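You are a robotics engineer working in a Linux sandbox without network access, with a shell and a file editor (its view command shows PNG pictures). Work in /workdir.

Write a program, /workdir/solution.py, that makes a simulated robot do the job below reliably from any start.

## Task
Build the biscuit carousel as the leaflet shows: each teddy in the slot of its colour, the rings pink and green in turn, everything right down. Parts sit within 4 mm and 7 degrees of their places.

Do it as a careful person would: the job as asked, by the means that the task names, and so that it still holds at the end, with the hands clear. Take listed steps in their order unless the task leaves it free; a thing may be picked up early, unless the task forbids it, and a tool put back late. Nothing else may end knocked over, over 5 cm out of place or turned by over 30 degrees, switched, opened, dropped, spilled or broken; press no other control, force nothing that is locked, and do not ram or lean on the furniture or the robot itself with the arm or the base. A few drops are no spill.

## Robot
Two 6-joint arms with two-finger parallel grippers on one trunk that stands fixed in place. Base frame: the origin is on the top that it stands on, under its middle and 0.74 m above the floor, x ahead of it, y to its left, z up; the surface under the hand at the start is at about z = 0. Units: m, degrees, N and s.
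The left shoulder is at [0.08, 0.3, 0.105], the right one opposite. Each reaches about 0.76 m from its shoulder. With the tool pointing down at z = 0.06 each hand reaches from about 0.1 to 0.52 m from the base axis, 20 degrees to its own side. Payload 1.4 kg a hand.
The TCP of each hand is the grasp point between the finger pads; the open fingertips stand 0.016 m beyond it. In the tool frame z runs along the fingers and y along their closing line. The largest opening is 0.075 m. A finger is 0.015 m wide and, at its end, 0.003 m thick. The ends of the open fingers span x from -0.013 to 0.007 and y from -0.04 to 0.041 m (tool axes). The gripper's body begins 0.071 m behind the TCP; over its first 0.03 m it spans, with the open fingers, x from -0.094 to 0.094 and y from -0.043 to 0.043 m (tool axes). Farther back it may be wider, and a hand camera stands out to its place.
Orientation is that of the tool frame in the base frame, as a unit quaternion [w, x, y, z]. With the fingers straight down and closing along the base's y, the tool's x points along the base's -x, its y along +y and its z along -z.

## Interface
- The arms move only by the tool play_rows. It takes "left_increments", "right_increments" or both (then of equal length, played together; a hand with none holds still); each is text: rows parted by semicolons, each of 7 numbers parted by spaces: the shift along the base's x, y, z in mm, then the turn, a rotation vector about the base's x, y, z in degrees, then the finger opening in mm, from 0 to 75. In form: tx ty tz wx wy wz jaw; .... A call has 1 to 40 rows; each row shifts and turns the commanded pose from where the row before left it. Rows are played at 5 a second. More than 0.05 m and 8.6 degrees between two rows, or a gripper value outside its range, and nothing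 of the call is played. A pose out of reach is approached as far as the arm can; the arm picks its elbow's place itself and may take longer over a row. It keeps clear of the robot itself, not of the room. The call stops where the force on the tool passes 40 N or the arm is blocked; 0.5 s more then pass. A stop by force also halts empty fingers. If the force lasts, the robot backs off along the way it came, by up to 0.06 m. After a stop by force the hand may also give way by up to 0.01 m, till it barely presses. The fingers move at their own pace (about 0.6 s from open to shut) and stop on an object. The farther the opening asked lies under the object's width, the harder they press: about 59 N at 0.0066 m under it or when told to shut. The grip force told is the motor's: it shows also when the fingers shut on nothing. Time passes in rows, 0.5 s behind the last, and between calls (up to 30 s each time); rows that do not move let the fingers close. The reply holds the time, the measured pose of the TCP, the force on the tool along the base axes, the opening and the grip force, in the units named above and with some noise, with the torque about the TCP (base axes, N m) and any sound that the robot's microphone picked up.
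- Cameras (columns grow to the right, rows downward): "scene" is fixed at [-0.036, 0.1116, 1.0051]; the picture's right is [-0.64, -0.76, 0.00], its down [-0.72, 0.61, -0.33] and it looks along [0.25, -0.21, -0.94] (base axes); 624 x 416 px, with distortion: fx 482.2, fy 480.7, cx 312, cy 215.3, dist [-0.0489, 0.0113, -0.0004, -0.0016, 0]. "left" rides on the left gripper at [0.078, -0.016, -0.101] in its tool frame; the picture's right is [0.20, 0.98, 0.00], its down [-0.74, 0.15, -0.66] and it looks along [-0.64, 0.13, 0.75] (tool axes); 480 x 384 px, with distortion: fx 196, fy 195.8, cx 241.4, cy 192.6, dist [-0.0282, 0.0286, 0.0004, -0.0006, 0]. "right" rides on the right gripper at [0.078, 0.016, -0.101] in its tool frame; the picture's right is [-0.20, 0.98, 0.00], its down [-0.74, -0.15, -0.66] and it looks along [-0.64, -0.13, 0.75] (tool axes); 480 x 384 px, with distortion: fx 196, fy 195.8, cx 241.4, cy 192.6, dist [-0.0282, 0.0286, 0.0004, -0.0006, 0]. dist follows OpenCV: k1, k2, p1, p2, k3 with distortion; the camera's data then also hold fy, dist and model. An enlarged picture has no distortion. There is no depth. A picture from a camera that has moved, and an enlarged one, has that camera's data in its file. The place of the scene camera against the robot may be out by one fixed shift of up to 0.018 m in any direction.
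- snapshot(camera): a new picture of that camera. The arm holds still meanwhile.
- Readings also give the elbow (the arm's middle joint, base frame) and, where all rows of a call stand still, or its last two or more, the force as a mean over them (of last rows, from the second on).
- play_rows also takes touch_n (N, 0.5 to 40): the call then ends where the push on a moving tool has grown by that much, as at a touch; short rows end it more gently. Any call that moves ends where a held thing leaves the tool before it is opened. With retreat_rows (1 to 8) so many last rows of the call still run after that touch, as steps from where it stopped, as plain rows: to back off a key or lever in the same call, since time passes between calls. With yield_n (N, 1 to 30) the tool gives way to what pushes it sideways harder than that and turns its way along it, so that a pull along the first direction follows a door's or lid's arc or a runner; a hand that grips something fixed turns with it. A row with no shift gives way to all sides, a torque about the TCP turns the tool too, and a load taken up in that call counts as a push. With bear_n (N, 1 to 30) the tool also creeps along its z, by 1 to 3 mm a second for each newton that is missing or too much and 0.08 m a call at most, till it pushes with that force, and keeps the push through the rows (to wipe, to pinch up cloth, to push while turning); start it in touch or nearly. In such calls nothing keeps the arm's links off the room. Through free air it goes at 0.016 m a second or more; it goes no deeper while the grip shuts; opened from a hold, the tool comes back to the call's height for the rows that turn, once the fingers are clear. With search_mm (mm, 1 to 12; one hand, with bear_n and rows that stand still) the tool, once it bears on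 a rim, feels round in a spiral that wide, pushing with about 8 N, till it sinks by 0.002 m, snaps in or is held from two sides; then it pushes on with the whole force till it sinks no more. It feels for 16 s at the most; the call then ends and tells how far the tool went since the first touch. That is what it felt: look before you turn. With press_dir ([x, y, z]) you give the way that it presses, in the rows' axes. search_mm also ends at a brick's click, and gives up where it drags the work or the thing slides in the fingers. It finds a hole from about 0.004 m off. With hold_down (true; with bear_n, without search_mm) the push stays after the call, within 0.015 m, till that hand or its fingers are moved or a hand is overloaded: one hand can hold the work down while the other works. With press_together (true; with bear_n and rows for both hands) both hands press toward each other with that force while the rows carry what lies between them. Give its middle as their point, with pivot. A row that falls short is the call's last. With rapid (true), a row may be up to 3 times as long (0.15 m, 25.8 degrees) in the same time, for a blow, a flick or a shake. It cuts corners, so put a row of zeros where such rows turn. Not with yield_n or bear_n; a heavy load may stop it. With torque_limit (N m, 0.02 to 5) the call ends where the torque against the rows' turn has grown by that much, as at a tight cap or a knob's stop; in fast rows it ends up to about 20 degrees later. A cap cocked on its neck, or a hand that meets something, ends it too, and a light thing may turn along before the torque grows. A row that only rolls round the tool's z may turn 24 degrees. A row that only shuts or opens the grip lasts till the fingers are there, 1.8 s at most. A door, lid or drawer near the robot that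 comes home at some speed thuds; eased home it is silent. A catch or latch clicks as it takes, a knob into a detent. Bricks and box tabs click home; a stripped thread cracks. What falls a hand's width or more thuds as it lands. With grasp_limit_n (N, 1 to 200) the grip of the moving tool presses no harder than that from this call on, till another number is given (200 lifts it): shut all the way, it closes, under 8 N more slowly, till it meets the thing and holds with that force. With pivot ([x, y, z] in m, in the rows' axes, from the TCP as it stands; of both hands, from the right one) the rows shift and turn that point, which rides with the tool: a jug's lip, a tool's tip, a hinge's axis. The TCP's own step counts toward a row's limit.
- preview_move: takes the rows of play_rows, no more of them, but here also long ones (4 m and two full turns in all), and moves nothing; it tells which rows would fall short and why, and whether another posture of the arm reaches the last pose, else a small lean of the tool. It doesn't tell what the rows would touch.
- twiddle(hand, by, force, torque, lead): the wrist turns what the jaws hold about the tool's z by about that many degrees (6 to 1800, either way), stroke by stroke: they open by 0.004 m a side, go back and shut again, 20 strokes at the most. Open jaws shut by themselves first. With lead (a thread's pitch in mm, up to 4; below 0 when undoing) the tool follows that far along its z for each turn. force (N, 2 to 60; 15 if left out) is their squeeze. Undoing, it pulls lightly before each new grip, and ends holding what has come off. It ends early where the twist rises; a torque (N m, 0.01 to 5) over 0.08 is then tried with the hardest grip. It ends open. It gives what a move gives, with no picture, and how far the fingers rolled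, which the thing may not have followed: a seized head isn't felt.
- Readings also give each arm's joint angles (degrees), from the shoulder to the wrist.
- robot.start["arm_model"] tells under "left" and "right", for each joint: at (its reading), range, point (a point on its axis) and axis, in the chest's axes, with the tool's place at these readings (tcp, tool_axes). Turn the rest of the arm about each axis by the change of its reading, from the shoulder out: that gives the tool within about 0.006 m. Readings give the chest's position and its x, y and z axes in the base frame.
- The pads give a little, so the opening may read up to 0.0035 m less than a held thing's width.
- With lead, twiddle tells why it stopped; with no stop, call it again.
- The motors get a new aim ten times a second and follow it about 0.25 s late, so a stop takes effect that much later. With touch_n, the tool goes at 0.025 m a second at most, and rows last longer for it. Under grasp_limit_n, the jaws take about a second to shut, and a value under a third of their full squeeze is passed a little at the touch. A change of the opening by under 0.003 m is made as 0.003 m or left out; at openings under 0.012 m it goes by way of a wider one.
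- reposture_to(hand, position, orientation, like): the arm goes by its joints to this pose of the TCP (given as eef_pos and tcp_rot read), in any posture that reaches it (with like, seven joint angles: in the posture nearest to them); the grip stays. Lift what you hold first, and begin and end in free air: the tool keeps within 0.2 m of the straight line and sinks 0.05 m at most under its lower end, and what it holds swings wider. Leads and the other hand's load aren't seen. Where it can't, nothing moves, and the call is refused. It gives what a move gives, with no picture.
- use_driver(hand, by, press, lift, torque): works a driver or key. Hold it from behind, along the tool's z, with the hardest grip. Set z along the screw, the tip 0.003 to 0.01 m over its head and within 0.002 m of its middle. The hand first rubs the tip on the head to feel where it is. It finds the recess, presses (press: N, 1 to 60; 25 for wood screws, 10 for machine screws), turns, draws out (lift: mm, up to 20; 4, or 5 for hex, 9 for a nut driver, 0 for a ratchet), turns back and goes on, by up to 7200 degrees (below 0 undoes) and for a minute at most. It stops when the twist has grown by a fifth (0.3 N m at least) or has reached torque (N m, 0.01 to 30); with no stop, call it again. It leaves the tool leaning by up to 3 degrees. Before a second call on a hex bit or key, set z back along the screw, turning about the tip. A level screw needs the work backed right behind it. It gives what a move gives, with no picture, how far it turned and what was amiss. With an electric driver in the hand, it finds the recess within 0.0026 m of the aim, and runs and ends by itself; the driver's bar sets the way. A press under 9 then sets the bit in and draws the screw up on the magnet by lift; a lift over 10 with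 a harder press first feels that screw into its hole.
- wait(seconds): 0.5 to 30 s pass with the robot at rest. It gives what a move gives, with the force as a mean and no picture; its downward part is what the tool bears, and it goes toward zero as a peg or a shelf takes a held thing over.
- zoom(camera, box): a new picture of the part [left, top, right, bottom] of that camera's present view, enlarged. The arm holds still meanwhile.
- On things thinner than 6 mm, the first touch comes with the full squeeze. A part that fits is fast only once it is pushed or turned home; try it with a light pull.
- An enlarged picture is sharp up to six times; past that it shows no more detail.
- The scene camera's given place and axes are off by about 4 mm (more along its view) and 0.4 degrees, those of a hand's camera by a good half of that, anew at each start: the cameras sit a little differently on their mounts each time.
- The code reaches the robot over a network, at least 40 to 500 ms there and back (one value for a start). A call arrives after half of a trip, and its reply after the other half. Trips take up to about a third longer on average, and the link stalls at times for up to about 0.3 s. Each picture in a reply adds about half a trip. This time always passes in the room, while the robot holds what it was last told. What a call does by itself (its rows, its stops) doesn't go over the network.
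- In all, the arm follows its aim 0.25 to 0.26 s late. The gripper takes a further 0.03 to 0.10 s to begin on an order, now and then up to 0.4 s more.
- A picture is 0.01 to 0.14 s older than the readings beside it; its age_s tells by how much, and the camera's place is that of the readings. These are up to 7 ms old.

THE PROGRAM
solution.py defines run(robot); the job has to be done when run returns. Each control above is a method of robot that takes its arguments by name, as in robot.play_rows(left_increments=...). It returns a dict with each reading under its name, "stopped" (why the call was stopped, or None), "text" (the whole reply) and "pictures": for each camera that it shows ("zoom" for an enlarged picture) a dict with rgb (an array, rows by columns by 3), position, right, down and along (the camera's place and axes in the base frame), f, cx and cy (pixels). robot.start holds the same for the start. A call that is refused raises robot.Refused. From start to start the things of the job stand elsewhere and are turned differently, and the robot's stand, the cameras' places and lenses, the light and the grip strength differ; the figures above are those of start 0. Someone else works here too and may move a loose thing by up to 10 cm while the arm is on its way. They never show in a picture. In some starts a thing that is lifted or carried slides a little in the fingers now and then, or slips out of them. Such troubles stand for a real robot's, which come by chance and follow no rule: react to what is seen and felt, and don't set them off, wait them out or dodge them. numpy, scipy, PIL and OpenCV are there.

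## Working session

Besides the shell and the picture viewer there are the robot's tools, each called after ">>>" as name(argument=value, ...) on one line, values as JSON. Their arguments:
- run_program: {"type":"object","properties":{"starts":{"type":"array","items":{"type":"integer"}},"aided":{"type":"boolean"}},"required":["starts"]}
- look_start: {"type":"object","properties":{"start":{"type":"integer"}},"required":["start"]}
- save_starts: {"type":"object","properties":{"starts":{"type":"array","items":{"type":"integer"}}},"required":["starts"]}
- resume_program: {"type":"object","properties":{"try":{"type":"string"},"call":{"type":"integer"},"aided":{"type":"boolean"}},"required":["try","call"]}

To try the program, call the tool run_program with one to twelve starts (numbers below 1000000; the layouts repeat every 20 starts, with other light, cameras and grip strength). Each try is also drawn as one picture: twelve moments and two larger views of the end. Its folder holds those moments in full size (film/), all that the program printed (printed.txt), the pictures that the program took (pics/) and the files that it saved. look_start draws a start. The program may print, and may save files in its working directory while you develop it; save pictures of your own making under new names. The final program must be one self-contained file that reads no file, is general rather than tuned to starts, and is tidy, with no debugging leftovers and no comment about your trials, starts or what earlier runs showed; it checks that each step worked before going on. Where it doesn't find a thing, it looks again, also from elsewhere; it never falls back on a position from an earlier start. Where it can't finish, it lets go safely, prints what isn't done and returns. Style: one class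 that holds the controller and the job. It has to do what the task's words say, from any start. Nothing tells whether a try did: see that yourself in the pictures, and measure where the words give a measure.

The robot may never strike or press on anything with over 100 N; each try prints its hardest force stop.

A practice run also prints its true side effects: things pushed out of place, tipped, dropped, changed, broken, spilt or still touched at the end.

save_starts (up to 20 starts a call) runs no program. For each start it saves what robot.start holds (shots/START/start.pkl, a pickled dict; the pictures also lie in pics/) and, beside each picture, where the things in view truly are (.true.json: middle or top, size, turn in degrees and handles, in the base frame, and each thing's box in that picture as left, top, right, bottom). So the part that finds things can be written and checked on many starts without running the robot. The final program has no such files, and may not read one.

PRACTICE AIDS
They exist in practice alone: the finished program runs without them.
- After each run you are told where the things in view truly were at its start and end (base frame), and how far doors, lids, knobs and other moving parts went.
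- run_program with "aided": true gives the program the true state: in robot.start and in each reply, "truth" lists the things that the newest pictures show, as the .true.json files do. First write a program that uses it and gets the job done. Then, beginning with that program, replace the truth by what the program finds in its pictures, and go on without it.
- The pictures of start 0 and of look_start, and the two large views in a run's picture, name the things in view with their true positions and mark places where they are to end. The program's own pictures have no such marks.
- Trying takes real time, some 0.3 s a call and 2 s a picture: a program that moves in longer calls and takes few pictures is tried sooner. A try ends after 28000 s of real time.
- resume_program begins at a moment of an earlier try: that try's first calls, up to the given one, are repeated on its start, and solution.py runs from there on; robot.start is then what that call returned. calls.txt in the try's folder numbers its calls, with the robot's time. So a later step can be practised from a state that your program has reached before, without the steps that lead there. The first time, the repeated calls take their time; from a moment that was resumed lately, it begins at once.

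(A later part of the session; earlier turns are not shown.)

```bash
cd /workdir && cat src/a_geometry.py src/b_shapes.py
```

```text
"""Builds the biscuit carousel with a two-armed robot.

Every part is known as a painted mesh and is located by fitting its edges to the hand cameras'
pictures. The arms are calibrated on the carousel's base. One hand carries a part while the other
watches from the side. Lengths are in millimetres, and poses are 4 x 4 matrices in the base frame.
"""
from collections import Counter
from contextlib import suppress
from copy import copy
from dataclasses import dataclass, field, replace
from functools import lru_cache
from itertools import product

import cv2
import numpy as np
from numpy.lib.stride_tricks import sliding_window_view
from scipy.optimize import least_squares
from scipy.sparse.csgraph import dijkstra
from scipy.spatial import ConvexHull
from scipy.spatial.distance import cdist
from scipy.spatial.transform import Rotation

# ---------------------------------------------------------------- poses

X, Y, Z = np.eye(3)


def pose(position=(0, 0, 0), rotation=np.eye(3)):
    result = np.eye(4)
    result[:3, :3], result[:3, 3] = rotation, position
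    return result


def shift(x=0, y=0, z=0):
    return pose((x, y, z))


def spin(vector):
    return cv2.Rodrigues(np.array(vector, float))[0]


def turn(axis, degrees):
    return pose(rotation=spin(axis * np.radians(degrees)))


def inverse(frame):
    return pose(-frame[:3, 3] @ frame[:3, :3], frame[:3, :3].T)


def apply(frame, points):
    return np.asarray(points) @ frame[:3, :3].T + frame[:3, 3]


def from_twist(twist):
    return pose(twist[:3], spin(twist[3:]))


def to_twist(frame):
    return np.r_[frame[:3, 3], Rotation.from_matrix(frame[:3, :3]).as_rotvec()]


def spread(x, y, z, about_x, about_y, about_z):
    """Standard deviations of a pose, given in millimetres and degrees."""
    return np.r_[x, y, z, np.radians([about_x, about_y, about_z])]


def first(items):
    return items[0]


def length(vectors):
    return np.linalg.norm(vectors, axis=-1)


def unit(vectors):
    return vectors / np.maximum(length(vectors), 1e-9)[..., None]


def angle(a, b):
    return np.degrees(np.arccos(np.clip(unit(a) @ unit(b), -1, 1)))


def heading(vector):
    return np.degrees(np.arctan2(vector[1], vector[0]))


def apart(a, b):
    """The distance and the angle between two frames."""
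    twist = to_twist(inverse(a) @ b)
    return np.array([length(twist[:3]), np.degrees(length(twist[3:]))])


def aligned(frame, like, period):
    """A frame turned about its z, by whole periods if it has one, to come nearest to another."""
    between = frame[:3, :3].T @ like[:3, :3]
    yaw = heading((between[0, 0] + between[1, 1], between[1, 0] - between[0, 1]))
    return frame @ turn(Z, period * round(yaw / period) if period else yaw)


def pointing(azimuth, tilt):
    """Tool orientation with the fingers tilted from straight down toward an azimuth."""
    return turn(Z, azimuth) @ turn(Y, 180 - tilt)


# ---------------------------------------------------------------- painted meshes

PAINTS = ('plain', 'pink', 'green', 'purple', 'yellow', 'white', 'red', 'pale', 'biscuit')
PALE = PAINTS.index('pale')  # a white that is only a shade pinker than baking paper
SLOT_COLOURS = ('purple', 'yellow', 'pink', 'green')
DECK, DOWEL_TOP, SLOT_RADIUS, HOLE_RADIUS = 28, 131, 58, 60
RING_HEIGHT, POLE_LENGTH, STRIPE_PITCH, ROOF_PLATE, ROOF_HEIGHT = 16, 118, 19, 8, 50
TAB, STICK, POLE_DEPTH, STICK_DEPTH = 14, 30, 20, 16
UPRIGHT = turn(X, 90)


class Shape:
    """Painted triangles for the cameras, and blocks (centre, half sizes, corner radius) for the planner."""

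    def __init__(self, pieces, blocks=()):
        self.triangles = np.concatenate([triangles for triangles, _ in pieces])
        self.paints = np.concatenate([paints for _, paints in pieces])
        self.blocks = np.array(blocks, float).reshape(-1, 7)
        corners = self.triangles.reshape(-1, 3)
        self.centre = (corners.min(0) + corners.max(0)) / 2
        self.radius = length(corners - self.centre).max()
        a, b, c = self.triangles.transpose(1, 0, 2)
        self.normals = np.cross(b - a, c - a)
        ids = np.unique(corners.round(3) + 0.0, axis=0, return_inverse=True)[1].reshape(-1, 3).tolist()
        owner = {(face[k], face[k - 2]): i for i, face in enumerate(ids) for k in range(3)}
        self.neighbours = np.array([[owner.get((face[k - 2], face[k]), -1) for k in range(3)] for face in ids])

    def surface(self, spacing):
        """Points all over the surface, about a spacing apart."""
        points = []
        for corners in self.triangles:
            cuts = int(length(corners - np.roll(corners, 1, 0)).max() / spacing * 1.5) + 1
            shares = np.array([(i, j, cuts - i - j) for i in range(cuts + 1) for j in range(cuts + 1 - i)])
            points.append(shares @ corners / cuts)
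        points = np.concatenate([self.triangles.reshape(-1, 3), *points])
        return points[np.unique(points // spacing, axis=0, return_index=True)[1]]

    def borders(self, eye):
        """Start, end and paint of the edges at which a paint ends, as seen from the eye."""
        facing = np.einsum('ij,ij->i', self.normals, eye - self.triangles[:, 0]) > 0
        shown = np.append(np.where(facing, self.paints, 0), 0)
        face, k = np.nonzero((shown[:-1, None] > 0) & (shown[self.neighbours] != shown[:-1, None]))
        return self.triangles[face, k], self.triangles[face, k - 2], self.paints[face]


def skin(loops, paint):
    """Surface through counter-clockwise loops; paint is a name or a function of angle and height."""
    ahead = np.roll(loops, -1, axis=1)
    triangles = np.concatenate([np.stack([loops[:-1], ahead[:-1], ahead[1:]], 2),
                                np.stack([loops[:-1], ahead[1:], loops[1:]], 2)]).reshape(-1, 3, 3)
    sides = triangles[:, 1:] - triangles[:, :1]
    triangles = triangles[length(np.cross(sides[:, 0], sides[:, 1])) > 1e-6]
    names = [paint if isinstance(paint, str) else paint(heading(middle), middle[2]) for middle in triangles.mean(1)]
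    return triangles, np.array([PAINTS.index(name) for name in names])


def circle(sides):
    angles = np.arange(sides) * 2 * np.pi / sides
    return np.c_[np.cos(angles), np.sin(angles)]


def loft(outline, profile, paint):
    """An outline scaled and raised by each (scale, height) of the profile."""
    return skin(np.array([np.c_[outline * scale, np.full(len(outline), z)] for scale, z in profile]), paint)


def mirrored(half):
    half = np.array(half, float)
    return np.r_[half, half[-2:0:-1] * (-1, 1)]


def moved(frame, *pieces):
    return [(apply(frame, triangles), paints) for triangles, paints in pieces]


def hull(points):
    points = np.array(points, float)
    solid = ConvexHull(points)
    triangles = points[solid.simplices]
    normals = np.cross(triangles[:, 1] - triangles[:, 0], triangles[:, 2] - triangles[:, 0])
    inward = np.einsum('ij,ij->i', normals, solid.equations[:, :3]) < 0
    triangles[inward] = triangles[inward, ::-1]
    return triangles, np.zeros(len(triangles), int)


def box(*spans):
    return hull(list(product(*spans)))


def drum(radius, low, high):
    return 0, 0, (low + high) / 2, radius, radius, (high - low) / 2, radius


def slab(half_x, half_y, low, high):
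    return 0, 0, (low + high) / 2, half_x, half_y, (high - low) / 2, 0


def stripes(count, phase=0):
    return lambda azimuth, _: ('pink', 'white')[int((azimuth - phase) % 360 * count / 360) % 2]


def iced(outline, colour, core, face):
    """A biscuit lying flat, iced on both faces."""
    icing = loft(outline, [(1, core), (0.99, face - 0.7), (0.95, face), (0, face)], colour)
    return [loft(outline, [(0, -core), (1.03, -core), (1.03, core), (0, core)], 'plain'),
            icing, *moved(turn(Y, 180), icing)]


HEART = mirrored([(0, -17), (3.6, -13.4), (8.4, -8.4), (12.6, -3.6), (15.1, 0.6), (15.8, 4), (15.1, 7.6),
                  (12.6, 11), (8.1, 12.6), (4.2, 11.5), (1.5, 9), (0, 6.7)])
TEDDY = mirrored([(0, 15.1), (4.7, 15.4), (9.2, 16), (13.2, 14.9), (16.7, 15.3), (20.5, 17.3), (23.2, 20.5),
                  (24.3, 24.5), (24, 27.3), (22.2, 29.7), (19.2, 30.7), (16.5, 33), (13.7, 37.5), (13.1, 39.4),
                  (14.7, 42.5), (16.4, 47), (17, 51.5), (16.6, 55), (16.8, 56.3), (18, 58.7), (17.9, 61),
                  (16.5, 62.8), (14.2, 63.5), (12.2, 63.1), (10.7, 61.7), (9.5, 59.9), (5.2, 60.7), (0, 60.9)])


def base_shape(_):
    pieces = [loft(circle(32), [(100, 0), (100, 5), (84, 5), (84, DECK - 2.4), (0, DECK - 2.4)], 'plain'),
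              loft(circle(64), [(83, DECK - 2.4), (83, DECK - 1.6), (81.4, DECK), (0, DECK)], 'white'),
              loft(circle(12), [(4, DECK), (4, DOWEL_TOP - 4), (2, DOWEL_TOP), (0, DOWEL_TOP)], 'biscuit')]
    corners = np.repeat([(1, 1), (-1, 1), (-1, -1), (1, -1)], 4, 0) * (4.6, 13.6)
    arcs = circle(12)[[(3 * side + k) % 12 for side in range(4) for k in range(4)]]
    frame = np.array([np.c_[corners + radius * arcs + (SLOT_RADIUS, 0), np.zeros(16)] for radius in (4.95, 2.85)])
    for k, colour in enumerate(SLOT_COLOURS):
        dot = moved(shift(74), loft(circle(16), [(5.2, 0), (0, 0)], colour))
        pieces += moved(turn(Z, 90 * k) @ shift(z=DECK + 0.1), skin(frame, colour), *dot)
    return Shape(pieces, [drum(100, 0, 12), drum(84, 0, DECK), drum(4, DECK, DOWEL_TOP)])


def ring_shape(colour):
    layers = [loft(circle(32), [(20.2, low), (radius, low + 0.8), (radius, high - 0.8), (20.2, high)], paint)
              for low, high, radius, paint in ((0, 4.5, 21, colour), (4.5, 11.5, 21.7, 'plain'), (11.5, 16, 21, colour))]
    faces = [loft(circle(32), [(5.5, 0), (20.2, 0)], colour),
             loft(circle(32), [(20.2, 16), (5.5, 16), (5.5, 11.5)], colour),
             loft(circle(32), [(5.5, 11.5), (5.5, 0)], 'plain')]
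    return Shape(layers + faces, [drum(21.5, 0, RING_HEIGHT)])


def teddy_shape(colour):
    face = (moved(shift(y=-9.3), loft(HEART * (0.456, 0.443), [(1, 5.4), (0, 5.4)], 'white'))
            + moved(shift(y=8.6), loft(circle(16), [(5.6, 5.4), (0, 5.4)], 'white')))
    body = iced(TEDDY - (0, 36), colour, 3, 5) + face + moved(turn(Y, 180), *face)
    return Shape(moved(shift(z=36) @ UPRIGHT, *body) + [box((-12, 12), (-3, 3), (0, 16))],
                 [slab(12, 3, 0, TAB), slab(25, 5, TAB, 32), slab(18.5, 5, 32, 64)])


def pole_shape(_):
    pitch = STRIPE_PITCH / 6
    ends = [2.5, POLE_LENGTH - 2.5]
    heights = np.r_[ends[0], POLE_LENGTH / 2 + pitch * np.arange(-17, 18), ends[1]]
    profile = [(0, 0), (2, 0)] + [(4.55, z) for z in heights] + [(2, POLE_LENGTH), (0, POLE_LENGTH)]

    def helix(azimuth, z):
        return ('red', 'white')[int((azimuth - (z - POLE_LENGTH / 2) * 30 / pitch) % 180 // 90)]

    return Shape([loft(circle(12), profile, helix)], [drum(4.5, 0, POLE_LENGTH)])


def meringue_shape(_):
    profile = [(0, 0), (11.3, 0), (12.2, 3), (12.1, 6.5), (11.3, 10.3), (9.2, 15), (6.4, 19.2), (0.5, 26.2), (0, 26.2)]
    return Shape([loft(circle(24), profile, 'pale')], [drum(12, 0, 13), drum(8, 13, 26)])


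def roof_shape(_):
    scallops = circle(96) * (75.8 + 4.1 * abs(np.cos(np.arange(96) * np.pi / 6)))[:, None]
    pieces = [loft(scallops, [(0, 0), (1, 0), (1, ROOF_PLATE), (0, ROOF_PLATE)], 'biscuit'),
              loft(circle(48), [(45.2, ROOF_PLATE), (45.2, ROOF_PLATE + 1.2), (21.1, 12)], stripes(16)),
              loft(circle(24), [(21.1, 12), (21.1, 33.2), (9, ROOF_HEIGHT), (4, ROOF_HEIGHT)], stripes(8))]
    bead = loft(circle(8), [(2, 0), (2.25, 1.1), (1.6, 2.5), (0, 3.1)], 'pink')
    for k in range(16):
        if k % 4 != 2:
            pieces += moved(turn(Z, 22.5 * k) @ shift(73, 0, ROOF_PLATE), bead)
    return Shape(pieces, [drum(80, 0, ROOF_PLATE), drum(45, 0, 11), drum(21, 0, 38), drum(14, 0, ROOF_HEIGHT)])


def heart_shape(_):
    stick = loft(circle(8), [(0, 0), (2, 2), (2, STICK + 2)], 'white')
    return Shape(moved(shift(z=STICK + 17) @ UPRIGHT, *iced(HEART, 'pink', 2.5, 4)) + [stick],
                 [drum(2, 0, STICK), slab(9, 4, STICK, STICK + 9), slab(16, 4, STICK + 9, STICK + 30)])


@dataclass(frozen=True)
class Grip:
    width: float  # between the fingers
    height: float  # above the part's foot
    squeeze: float  # in newtons
    bearings: tuple = (0,)  # toward which the fingers may lean, apart from the part's own periods
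    penalty: float = 0
    floor: float = 0  # height above the foot that the fingertips stay over


@dataclass(frozen=True)
class Kind:
    make_shape: object
    rest_height: float  # of its foot, where it is laid out
    leeway: tuple  # how far it may be off that height, off the vertical and off a guess at its turn
    symmetry: int  # degrees after which it looks the same, 0 if round
    period: int  # degrees after which it fits its seat again, 0 if it always does
    grips: tuple = ()
    falls: tuple = (0,)  # tilts at which it comes to lie if it is dropped
    wobble: float = 3  # degrees by which the cameras may find it turned in the fingers
    likeness: tuple = (0.58, 0.38)  # that a picture must have with it: to be found, and to be known again
    roughness: float = 0.2  # by which its outline departs from the mesh

    @property
    def turns(self):
        return [turn(Z, yaw) for yaw in range(0, 360, self.period or 15)]


KINDS = {
    'base': Kind(base_shape, 0, (3, 0.2, 10), 360, 360),
    'roof': Kind(roof_shape, 4, (3, 1, 10), 90, 90, (Grip(42.5, 24, 11, tuple(range(0, 90, 15)), floor=12),)),
    'teddy': Kind(teddy_shape, 10, (3, 1.5, 10), 180, 180, (Grip(10, 40, 15), Grip(36, 54, 12, (90,), 6)), (90,),
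                  likeness=(0.58, 0.3)),
    'ring': Kind(ring_shape, 4, (3, 12, 0.01), 0, 0, (Grip(41, 9.5, 9),)),
    'pole': Kind(pole_shape, 8, (0.1, 0.8, 90), 180, 0, (Grip(9, 92, 15), Grip(9, 76, 15)), (90,)),
    'heart': Kind(heart_shape, 8, (3, 1.5, 10), 180, 180,
                  (Grip(8.5, STICK + 15, 15), Grip(32, STICK + 20, 9, (90,), 6)), (90,)),
    'meringue': Kind(meringue_shape, 4, (1.5, 0.5, 0.01), 0, 0, (Grip(22.7, 9, 2.6),), (0, 110),
                     wobble=1.5, likeness=(0.72, 0.6), roughness=0.45),
}


@lru_cache(None)
def shape_of(kind, colour):
    return KINDS[kind].make_shape(colour)


@dataclass(eq=False)
class Thing:
    kind: str
    colour: str
    pose: np.ndarray
    shape: Shape = None
    astray: bool = False  # it has fallen or was let go on the carousel, so it may lie anyhow

    def __post_init__(self):
        self.shape = self.shape or shape_of(self.kind, self.colour)

    def __str__(self):
        return f'{self.colour} {self.kind}'

    @property
    def centre(self):
        return apply(self.pose, self.shape.centre)

    @property
    def foot(self):
        return self.pose[:3, 3]

    @property
    def heights(self):
        return apply(self.pose, self.shape.triangles)[..., 2]

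    @property
    def on_top(self):
        """Its pose, raised where that would put it into the table."""
        return shift(z=max(0, -self.heights.min())) @ self.pose


def fixture(frame, block):
    """A plain block that stands in the way."""
    centre, half = np.array(block[:3]), np.array(block[3:6])
    return Thing('fixture', 'plain', frame, Shape([box(*zip(centre - half, centre + half))], [block]))


class Obstacles:
    """The blocks of things; an arm's are padded, as the robot keeps its arms well apart."""

    def __init__(self, things):
        frames = np.array([thing.pose @ pose(block[:3]) for thing in things for block in thing.shape.blocks])
        blocks = np.concatenate([thing.shape.blocks for thing in things])
        self.axes, self.centres = frames[:, :3, :3].astype(np.float32), frames[:, None, :3, 3].astype(np.float32)
        self.halves, self.corners = blocks[:, None, 3:6].astype(np.float32), blocks[:, 6:].astype(np.float32)
        self.padding = np.array([[25 * (thing.kind == 'arm')] for thing in things for _ in thing.shape.blocks], np.float32)
        self.spikes = (frames[:, :3, 3] + frames[:, :3, 2] * blocks[:, 5:6])[blocks[:, 4] < 9]

    def distances(self, points):
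        """From each point to the nearest block; below zero inside one."""
        beyond = abs((points.astype(np.float32) - self.centres) @ self.axes) - self.halves
        across = outside(beyond[..., 0] + self.corners, beyond[..., 1] + self.corners) - self.corners
        return (outside(across, beyond[..., 2]) - self.padding).min(0)


def outside(a, b):
    return np.sqrt(np.maximum(a, 0) ** 2 + np.maximum(b, 0) ** 2) + np.minimum(np.maximum(a, b), 0)
```

```bash
cd /workdir && cat src/c_vision.py src/d_arm.py
```

```text
# ---------------------------------------------------------------- vision

def ramp(values, low, high):
    return np.clip((values - low) / (high - low), 0, 1)


class Camera:
    """A pinhole camera at a pose, and the robot's own bodies that may stand in its sight."""

    def __init__(self, frame, focal, middle, size, robot=()):
        self.pose, self.focal, self.middle, self.size = frame, focal, np.array(middle), np.array(size)
        self.robot = list(robot)

    def project(self, points):
        local = apply(inverse(self.pose), points)
        return local[..., :2] / np.maximum(local[..., 2:], 1) * self.focal + self.middle

    def shows(self, pixels, margin=3):
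        return ((pixels > margin) & (pixels < self.size - 1 - margin)).all(-1)

    def scale(self, point):
        """Pixels per millimetre at a point."""
        return self.focal / max(apply(inverse(self.pose), point)[2], 1)

    def first_hits(self, pixels, things):
        """The index of the nearest thing at each pixel (or -1), and its paint there."""
        rays = np.c_[(pixels - self.middle) / self.focal, np.ones(len(pixels))]
        nearest = np.full(len(rays), np.inf)
        owners, paints = np.full(len(rays), -1), np.zeros(len(rays), int)
        for index, thing in enumerate(things):
            frame = inverse(self.pose) @ thing.pose
            near = np.nonzero(length(np.cross(unit(rays), apply(frame, thing.shape.centre))) < thing.shape.radius)[0]
            if not len(near):
                continue
            corners = apply(frame, thing.shape.triangles)
            volumes = np.einsum('ij,ij->i', thing.shape.normals @ frame[:3, :3].T, corners[:, 0])
            faces = np.nonzero((volumes < 0) & (corners[..., 2].max(1) > 1))[0]
            flat = corners[faces, :, :2] / np.maximum(corners[faces, :, 2:], 0.01)
            low, high, u, v = flat.min(1), flat.max(1), rays[near, :1], rays[near, 1:2]
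            ray, face = np.nonzero((u >= low[:, 0]) & (u <= high[:, 0]) & (v >= low[:, 1]) & (v <= high[:, 1]))
            ray, face = near[ray], faces[face]
            weights = np.einsum('ij,ikj->ik', rays[ray], np.cross(corners[face], np.roll(corners[face], -1, 1)))
            inside = (weights <= 0).all(1)
            ray, face = ray[inside], face[inside]
            depths = volumes[face] / weights[inside].sum(1)
            np.minimum.at(nearest, ray, depths)
            won = depths == nearest[ray]
            owners[ray[won]], paints[ray[won]] = index, thing.shape.paints[face[won]]
        return owners, paints

    def edges(self, thing, others=(), count=260):
        """Visible points of a thing where a paint ends: their places on it, outward image normals and paints."""
        starts, ends, paints = thing.shape.borders(apply(inverse(thing.pose), self.pose[:3, 3]))
        runs = self.project(apply(thing.pose, ends)) - self.project(apply(thing.pose, starts))
        travelled = np.r_[0, np.cumsum(np.minimum(length(runs), self.size[0]))]
        spacing = max(travelled[-1] / count, 2.5)
        marks = np.arange(spacing / 2, travelled[-1], spacing)
        edge = np.searchsorted(travelled, marks) - 1
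        share = (marks - travelled[edge]) / np.diff(travelled)[edge]
        points = starts[edge] + share[:, None] * (ends - starts)[edge]
        normals, paints = unit(runs[edge, ::-1] * (-1, 1)), paints[edge]
        pixels = self.project(apply(thing.pose, points))
        scene = [thing] + [other for other in others if other is not thing]
        owners, shown = self.first_hits(np.r_[pixels - 0.8 * normals, pixels + 0.8 * normals], scene)
        inner, outer = shown.reshape(2, -1)
        keep = self.shows(pixels) & (owners[:len(pixels)] == 0) & (inner == paints) & (outer != paints)
        return points[keep], normals[keep], paints[keep]


class View(Camera):
    """An undistorted picture with its camera's pose, and how much each pixel looks like each paint."""

    def __init__(self, picture, frame, robot=()):
        super().__init__(frame, picture['f'], (picture['cx'], picture['cy']), picture['rgb'].shape[1::-1], robot)
        sharp, smooth = (cv2.GaussianBlur(picture['rgb'].astype(np.float32), (0, 0), sigma) for sigma in (0.7, 1.5))
        self.colours = smooth + (sharp - smooth) * ramp(smooth.max(2, keepdims=True), 30, 80)
        red, green, blue = np.log(self.colours + 6).transpose(2, 0, 1)
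        warm, cool = red - green - 0.04, blue - green + 0.04
        lit, bright = ramp(self.colours.max(2), 8, 20), ramp(self.colours.max(2), 30, 55)
        layers = {
            'plain': 0 * lit,
            'pink': np.minimum(ramp(warm + 1.3 * cool, 0.05, 0.5), ramp(warm - cool, 0, 0.12)),
            'green': np.minimum(ramp(-warm - 0.25 * cool, 0.04, 0.33), ramp(-warm, -0.08, 0.08)),
            'purple': np.minimum(ramp(cool, 0.03, 0.3), ramp(cool - warm, -0.15, 0.03)),
            'yellow': np.minimum(ramp(-cool, 0.15, 0.6), ramp(-cool - 2.6 * warm, -0.05, 0.25)),
            'white': (1 - ramp(np.hypot(warm - 0.03, cool + 0.03), 0.15, 0.42)) * (0.6 + 0.4 * bright),
            'red': np.minimum(ramp(warm + cool, 0.2, 0.9), ramp(warm - cool, 0.1, 0.3)),
            'pale': 5 * ramp(cv2.GaussianBlur(warm + cool, (0, 0), 1.3), -0.25, 0.2),
            'biscuit': np.minimum(ramp(-cool, 0.15, 0.55), ramp(warm, 0.03, 0.2)),
        }
        self.layers = [layers[name] * lit for name in PAINTS]
        self.soft_layers = [cv2.GaussianBlur(layer, (0, 0), 1.3) for layer in self.layers]

    def match(self, pixels, normals, paints, reach):
        """How far along each normal the picture's edge lies, and whether there is one."""
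        taps = np.arange(-3, 3.1, 0.5)
        kernel = -taps * np.exp(-taps ** 2 / 2)
        kernel /= kernel[kernel > 0].sum()
        steps = np.arange(-2 * round(reach) - 6, 2 * round(reach) + 7) / 2
        probes = pixels[:, None] + steps[:, None] * normals[:, None]
        drop = sliding_window_view(read_layers(self.layers, paints, probes), len(taps), 1) @ kernel
        colours = sample(self.colours, probes)
        change = length(sliding_window_view(colours, len(taps), 1) @ kernel)
        if paints[0] == PALE:
            drop = np.clip(drop, -0.05, 0.3) + 1.3 * change / (length(colours[:, 6:-6]) + 30)
        steps, rows = steps[6:-6], np.arange(len(pixels))
        best = np.argmax(np.minimum(drop, 0.7 + 0.1 * drop) * (1 - 0.4 * (steps / reach) ** 2), 1)
        peak = np.argmax(change * np.maximum(drop, 0) * (abs(steps - steps[best, None]) <= 2), 1)
        peak = np.clip(peak, 1, len(steps) - 2)
        before, at, after = (change[rows, peak + k] for k in (-1, 0, 1))
        vertex = np.clip((before - after) / np.minimum(2 * (before - 2 * at + after), -1e-6), -1, 1)
        return steps[peak] + vertex / 2, drop[rows, best] > 0.15

    def contrasts(self, thing, offsets, others=None):
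        """For each shift of a thing, how well its paints end where its edges would be."""
        points, normals, paints = self.edges(thing, () if others is None else [*others, *self.robot], 70)
        if len(points) < 15:
            return np.zeros(len(offsets))
        pixels = self.project(apply(thing.pose, points)[:, None] + offsets)
        across = max(2, 2.5 * KINDS[thing.kind].roughness * self.scale(thing.centre)) * normals[:, None]
        steps = (read_layers(self.soft_layers, paints, pixels - across)
                 - read_layers(self.soft_layers, paints, pixels + across))
        return np.clip(steps / (0.35 if thing.colour == 'pale' else 0.6), -0.5, 1).mean(0)

    def search(self, thing, rest, centre, radius, count, known=()):
        """The likeliest poses of a thing that lies like `rest` on a free spot within a radius of a centre."""
        pitch = np.clip(2.5 / self.scale(centre), 1.5, 4)
        steps = np.arange(-radius, radius, pitch)
        cells = np.stack(np.meshgrid(centre[0] + steps, centre[1] + steps, [0.0]), -1).reshape(-1, 3)
        cells = cells[self.shows(self.project(cells + apply(rest, thing.shape.centre)))]
        if not len(cells):
            return []
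        paint, lying = PAINTS.index(thing.colour), rest[2, 2] < 0.99
        inset, enough = (0.2, 0.1) if lying else (0.6, 0.3)
        core = thing.shape.triangles[thing.shape.paints == paint].mean(1)
        core = apply(rest, core[np.linspace(0, len(core) - 1, 13).astype(int)]) * (inset, inset, 1)
        pixels = self.project(core[:, None] + cells)
        shades, whites = (sample(self.soft_layers[each], pixels) for each in (paint, PAINTS.index('white')))
        cells = cells[(whites.min(0) > 0.5) & (shades.std(0) < 0.25) if paint == PALE else shades.mean(0) > enough]
        cells = cells[self.first_hits(self.project(cells + apply(rest, thing.shape.centre)), known)[0] < 0]
        period = 360 if lying else max(KINDS[thing.kind].symmetry, 1)
        stride = 6 if lying and thing.shape.radius > 50 else 12 if lying or thing.shape.radius > 70 else 30
        hopes = []
        for tile in np.unique(cells // 50, axis=0):
            group = cells[(cells // 50 == tile).all(1)]
            for yaw in range(0, period, 360 if thing.kind == 'base' else stride):
                thing.pose = pose(group.mean(0)) @ turn(Z, yaw) @ rest
                scores = self.contrasts(thing, group - group.mean(0))
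                hopes += [(scores[k], yaw, group[k]) for k in np.argsort(-scores)[:40] if scores[k] > 0.13]
        hopes.sort(key=lambda hope: -hope[0])
        around = np.stack(np.meshgrid(*[np.arange(-2, 3) * pitch] * 2, [0.0]), -1).reshape(-1, 3)
        poses = []
        while hopes and len(poses) < count:
            _, _, cell = hopes[0]
            hopes = [hope for hope in hopes if length(hope[2] - cell) > 12]
            tries = []
            for yaw in range(0, period, stride // 2):
                thing.pose = pose(cell) @ turn(Z, yaw) @ rest
                scores = self.contrasts(thing, around)
                tries.append((scores.max(), pose(around[scores.argmax()]) @ thing.pose))
            poses.append(max(tries, key=first)[1])
        return poses


def sample(image, pixels):
    pieces = [cv2.remap(image, piece, None, cv2.INTER_LINEAR, borderMode=cv2.BORDER_REPLICATE)
              for piece in np.array_split(pixels.astype(np.float32), pixels.shape[1] // 30000 + 1, 1)]
    return np.concatenate(pieces, 1)


def read_layers(layers, paints, pixels):
    """Each row of pixels read in the layer of its own paint."""
    values = np.zeros(pixels.shape[:2], np.float32)
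    for paint in np.unique(paints):
        values[paints == paint] = sample(layers[paint], pixels[paints == paint])
    return values


@dataclass
class Freedom:
    """A thing or view that a fit may move: about the axes of a frame, by so many standard deviations."""
    mover: object
    frame: np.ndarray
    spread: np.ndarray


@dataclass
class Fit:
    agreed: dict = field(default_factory=dict)
    expected: dict = field(default_factory=dict)
    information: np.ndarray = None

    def share(self, thing):
        return self.agreed[thing] / max(self.expected[thing], 20)


def fit(views, things, freedoms, others=(), reaches=(5, 2.5, 1.2, 0.8)):
    """Moves the free things and views until the things' edges lie on those in the pictures."""
    origins = [free.mover.pose for free in freedoms]
    prior = np.concatenate([free.spread for free in freedoms]) ** -2.0
    state, result = np.zeros(len(prior)), Fit()
    for reach in reaches:
        groups = []
        for view, thing in product(views, things):
            points, normals, paints = view.edges(thing, [*things, *others, *view.robot])
            scale = view.scale(thing.centre)
            if len(points):
                pixels = view.project(apply(thing.pose, points))
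                offsets, found = view.match(pixels, normals, paints, np.clip(reach * scale, 2, 30))
                groups.append((view, thing, points, normals, np.sum(pixels * normals, 1) + offsets, found, scale))
        for narrowing in (1, 0.7, 0.5, 0.35):
            system, pull = np.diag(prior), -prior * state
            result.agreed, result.expected = dict.fromkeys(things, 0), dict.fromkeys(things, 0)
            for view, thing, points, normals, targets, found, scale in groups:
                world = apply(thing.pose, points)
                errors = targets - np.sum(view.project(world) * normals, 1)
                slopes = edge_slopes(view, thing, world, normals, freedoms)
                noise = np.hypot(0.4, KINDS[thing.kind].roughness * scale)
                weights = found / (1 + (errors / max(reach * scale * narrowing, 1.5 * noise)) ** 2) ** 2
                weights *= min(1, 40 / len(points)) / noise ** 2
                system += slopes.T @ (slopes * weights[:, None])
                pull += slopes.T @ (weights * errors)
                result.agreed[thing] += int(np.sum(found & (abs(errors) < 2.5 * noise)))
                result.expected[thing] += len(points)
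            state = state + np.linalg.solve(system, pull)
            for free, origin, twist in zip(freedoms, origins, state.reshape(-1, 6)):
                free.mover.pose = free.frame @ from_twist(twist) @ inverse(free.frame) @ origin
            result.information = system
    return result


def slid(views, part, pad, widest, others):
    """Where pictures show a held part best, if it may have shifted and turned between the pads."""
    steps = np.arange(-16.5, 17, 1.5)
    offsets = np.array([(x, 0, z) for x in steps for z in steps]) @ pad[:3, :3].T
    tries = []
    for pitch in np.arange(-(widest // 6), widest // 6 + 1) * 6:
        probe = Thing(part.kind, part.colour, pad @ turn(Y, pitch) @ inverse(pad) @ part.pose)
        scores = sum(view.contrasts(probe, offsets, others) for view in views) - 0.004 * (length(offsets) + abs(pitch))
        tries.append((scores.max(), pose(offsets[scores.argmax()]) @ probe.pose))
    return max(tries, key=first)[1]


def screwed(views, pole, guess, others, held=False):
    """A pole's pose screwed along its own stripes, which all look alike, until its free end is where they end."""
    end, way = (-0.5, -1) if held else (POLE_LENGTH - 1.5, 1)
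    rises = np.arange(-20, 20.1, 0.5)
    axis = apply(pole.pose, (end + rises)[:, None] * Z)
    rod = fixture(pole.pose, drum(4, -25, POLE_LENGTH + 25))
    votes = -0.25 * abs(rises - apply(inverse(pole.pose), guess[:3, 3])[2])
    for view in views:
        across = unit(np.cross(pole.pose[:3, 2], axis[0] - view.pose[:3, 3])) * np.linspace(-3.6, 3.6, 9)[:, None]
        pixels = view.project(axis[:, None] + across)
        visible = view.shows(pixels[:, 4]) & (view.first_hits(pixels[:, 4], [rod, *others, *view.robot])[0] == 0)
        red = sample(view.layers[PAINTS.index('red')], pixels).max(1)
        votes += way * np.cumsum(np.minimum(red - 0.35, 0.35) * visible)
    rise = rises[votes.argmax()]
    return pole.pose @ shift(z=rise) @ turn(Z, rise * 180 / STRIPE_PITCH)


def edge_slopes(view, thing, points, normals, freedoms):
    """Pixels that each edge point moves along its normal per unit of each freedom."""
    local = apply(inverse(view.pose), points)
    depth = local[:, 2:]
    push = np.c_[normals, -np.sum(normals * local[:, :2] / depth, 1)] * view.focal / depth @ view.pose[:3, :3].T
    columns = []
    for free in freedoms:
        sign = (free.mover is thing) - (free.mover is view)
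        along = sign * push @ free.frame[:3, :3]
        columns += [along, np.cross(apply(inverse(free.frame), points), along)]
    return np.hstack(columns)


# ---------------------------------------------------------------- arms

LINKS = (shift(), shift(20, 0, 105), shift(0, 0, 264), shift(-60, 0, 245), shift(0, 0, 74), shift())
AXES = np.array([Z, Y, Y, Y, X, Z])
FLANGE = shift(44, 0, 166.3)
LOWEST, HIGHEST = np.radians([(-140, -80, 24, -86, -80, -116), (140, 110, 160, 86, 80, 116)])
DEAD_BAND, SHOULDER_DRAG = np.radians([0.22, 0.1, 0.6, 0.48, 0.42, 0.34]), np.radians(0.5) / 300
BACKLASH = np.radians(0.17)
# An arm's errors: its joints' offsets, the sag of four of them, its camera's mounting and its foot's.
USUAL_ERRORS = np.r_[np.zeros(6), np.radians([2, 2.5, 0, 5]) / 1000, np.zeros(6), spread(0, 0, 0, 0, -1, 0)]
ERROR_SPREAD = np.r_[np.radians([0.7, 0.7, 1, 2.5, 2, 3]), np.radians([1, 1.5, 1.5, 2.5]) / 1000,
                     spread(2, 2, 2, 0.25, 0.25, 0.25), spread(12, 8, 5, 0.25, 0.3, 0.01)]
WIDEST, NO_LIMIT = 75, 200
PAD = shift(z=9)
PALM = np.array([(-97, -43, -92), (8, 43, -62)])
FINGER = ((16, -5, 6, 3), (0, -15, 7, 6), (-20, -33, 8, 13), (-35, -49, 9, 20), (-48, -93, 10, 24), (-71, -93, 10, 27))


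@lru_cache(None)
def gripper_shape(opening):
    """The gripper in the tool frame; a finger is given by height, back, front and thickness."""
    pieces = [hull([(x, side * (opening / 2 + y), z) for z, back, front, thick in FINGER[k:k + 2]
                    for x in (back, front) for y in (0, thick)]) for side in (1, -1) for k in range(len(FINGER) - 1)]
    pieces += [box(*PALM.T), box((-95, -14), (-30, 30), (-166, -92))]
    return Shape(pieces, [(-15, 0, -10, 25, opening / 2 + 16, 26, 0), (-43, 0, -64, 54, opening / 2 + 27, 28, 0),
                          (-54, 0, -129, 41, 30, 37, 10), (45, 0, -103, 48, 30, 15, 10)])


@lru_cache(None)
def gripper_points(opening):
    points = gripper_shape(opening).surface(7)
    coarse = np.unique(points // 14, axis=0, return_index=True)[1]
    return np.r_[points[points[:, 2] > -40], points[coarse][points[coarse, 2] <= -40]]


@lru_cache(None)
def limb_shape(extent):
    return Shape([loft(circle(8), [(0, -30), (36, -30), (36, extent + 30), (0, extent + 30)], 'plain')],
                 [drum(38, -35, extent + 35)])


def picture_pose(picture):
    left, _, right = np.linalg.svd(np.c_[picture['right'], picture['down'], picture['along']])
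    return pose(np.array(picture['position']) * 1000, left @ right)


class Arm:
    """One arm's geometry, its last readings, and the errors that lie between those and the truth."""

    def __init__(self, name, start):
        self.name, self.foot = name, np.array([60, 300 if name == 'left' else -300, 0])
        self.errors = USUAL_ERRORS
        self.reading, self.joints, self.slack = None, None, 0
        self.width, self.squeeze = WIDEST, 0
        self.opening, self.grasp_limit = WIDEST, NO_LIMIT
        self.load = self.load_pose = self.grip = self.taken_from = None
        self.failed_at = []
        self.update(start)
        self.command, self.home = self.reading, self.joints
        self.lens = start['pictures'][name]
        self.mount = inverse(self.reading) @ picture_pose(self.lens)

    def update(self, reply):
        w, x, y, z = reply[self.name + '_tcp_rot']
        self.width, self.squeeze = reply[self.name + '_gripper_width'] * 1000, reply[self.name + '_grasp_force']
        self.read(pose(np.array(reply[self.name + '_eef_pos']) * 1000, Rotation.from_quat([x, y, z, w]).as_matrix()))

    def read(self, reading):
        joints = self.solve(reading)
        if self.joints is not None:
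            self.slack = np.clip(self.slack - joints[0] + self.joints[0], -BACKLASH, BACKLASH)
        self.reading, self.joints = reading, joints
        if self.load:
            self.load.pose = self.tool @ self.load_pose

    def frames(self, joints):
        frame, result = pose(self.foot), []
        for link, axis, joint in zip(LINKS, AXES, joints):
            frame = frame @ link @ pose(rotation=spin(axis * joint))
            result.append(frame)
        return np.array(result + [frame @ FLANGE])

    def tool_at(self, joints):
        return self.frames(joints)[-1]

    def solve(self, tool):
        """The joints for a tool pose; out of reach, the elbow comes out straight."""
        wrist = apply(tool, -FLANGE[:3, 3]) - self.foot
        swing = np.arctan2(wrist[1], wrist[0])
        axes = spin(-swing * Z) @ tool[:3, :3]
        pitch = np.arctan2(axes[0, 2], axes[2, 2]) % (2 * np.pi)
        out, up = np.hypot(*wrist[:2]) - 20 - 74 * np.sin(pitch), wrist[2] - 105 - 74 * np.cos(pitch)
        upper, fore = 264, np.hypot(60, 245)
        bend = np.arccos(np.clip((out ** 2 + up ** 2 - upper ** 2 - fore ** 2) / (2 * upper * fore), -1, 1))
        shoulder = np.arctan2(out, up) - np.arctan2(fore * np.sin(bend), upper + fore * np.cos(bend))
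        elbow = bend + np.arctan2(60, 245)
        return np.array([swing, shoulder, elbow, pitch - shoulder - elbow,
                         -np.arcsin(np.clip(axes[1, 2], -1, 1)), np.arctan2(axes[1, 0], axes[1, 1])])

    def levers(self, joints):
        """The arm of the hand's weight about each joint."""
        frames = self.frames(joints)
        moments = np.cross(apply(frames[-1], (-44, 0, -110)) - frames[:6, :3, 3], -Z)
        return np.einsum('ij,ijk,ik->i', moments, frames[:6, :3, :3], AXES)

    def dead_band(self, joints):
        """How far friction lets each joint trail its command."""
        return DEAD_BAND + np.eye(6)[1] * SHOULDER_DRAG * abs(self.levers(joints))

    def deviation(self, joints, errors):
        """True joint angles less their readings: offsets, and sag under the hand's weight."""
        return errors[:6] + np.r_[0, errors[6:10], 0] * self.levers(joints)

    def footing(self, errors):
        return pose(self.foot) @ from_twist(errors[16:]) @ pose(-self.foot)

    def true_tool(self, joints, slack=0, errors=None):
        errors = self.errors if errors is None else errors
        return self.footing(errors) @ self.tool_at(joints + self.deviation(joints, errors) + np.eye(6)[0] * slack)

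    def joints_for(self, tool):
        """The readings at which the tool truly has this pose."""
        true = self.solve(inverse(self.footing(self.errors)) @ tool)
        return true - self.deviation(true - self.deviation(true, self.errors), self.errors)

    @property
    def tool(self):
        return self.true_tool(self.joints, self.slack)

    def camera_at(self, tool, robot=()):
        return Camera(tool @ self.mount @ from_twist(self.errors[10:16]), self.lens['f'],
                      (self.lens['cx'], self.lens['cy']), self.lens['rgb'].shape[1::-1], robot)

    def bodies(self, tool, opening):
        """The gripper and the limbs as things, for a tool pose."""
        frames = self.frames(self.solve(tool))
        limbs = ((frames[1], 264), (frames[2] @ turn(Y, -13.8), 252), (frames[3], 74))
        return [Thing('arm', 'plain', tool, gripper_shape(round(opening))),
                *(Thing('arm', 'plain', frame, limb_shape(extent)) for frame, extent in limbs)]

    @property
    def holds(self):
        return self.squeeze > 0.8 and abs(self.width - self.grip.width) < 4 + self.grip.width / 20

    def load_points(self):
        return apply(self.load_pose, self.load.shape.surface(8)) if self.load else None

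    def room_from_itself(self, tool):
        """How much nearer to its own upper arm the hand may come before the robot is apt to refuse."""
        shoulder, elbow = self.frames(self.solve(tool))[1:3, :3, 3]
        column = apply(inverse(tool), np.r_[np.linspace(self.foot, shoulder, 5), np.linspace(shoulder, elbow, 12)])
        return min(cdist(column, gripper_points(WIDEST)).min() - 72, length(column - self.mount[:3, 3]).min() - 84)

    def clearance(self, tool, opening, obstacles, load=None):
        """The least distance from the hand, the forearm and the load's points (tool frame) to an obstacle."""
        frames = self.frames(self.solve(tool))
        limbs = np.r_[np.linspace(frames[2, :3, 3], frames[3, :3, 3], 7), frames[4:5, :3, 3]]
        camera = apply(tool, np.linspace(self.mount[:3, 3], (0, 0, -112), 5))
        points = gripper_points(round(opening))
        points = apply(tool, points if load is None else np.r_[points, load])
        radii = np.r_[np.full(len(limbs), 40), 18, np.full(4, 10), np.zeros(len(points))]
        spikes = abs(apply(inverse(tool), obstacles.spikes) - PALM.mean(0)) - np.ptp(PALM, axis=0) / 2
        return np.r_[obstacles.distances(np.r_[limbs, camera, points]) - radii,
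                     outside(outside(spikes[:, 0], spikes[:, 1]), spikes[:, 2]) - 2].min()


def room_to_turn(joints):
    """Degrees from the nearest joint limit, or from where the wrist comes too near the axis of the arm's swing."""
    out = 20 + (264, 252, 74) @ np.sin(np.cumsum(joints[1:4]) - np.radians((0, 13.8, 0)))
    return np.degrees(min((joints - LOWEST).min(), (HIGHEST - joints).min(), (out - 60) / 250))
```

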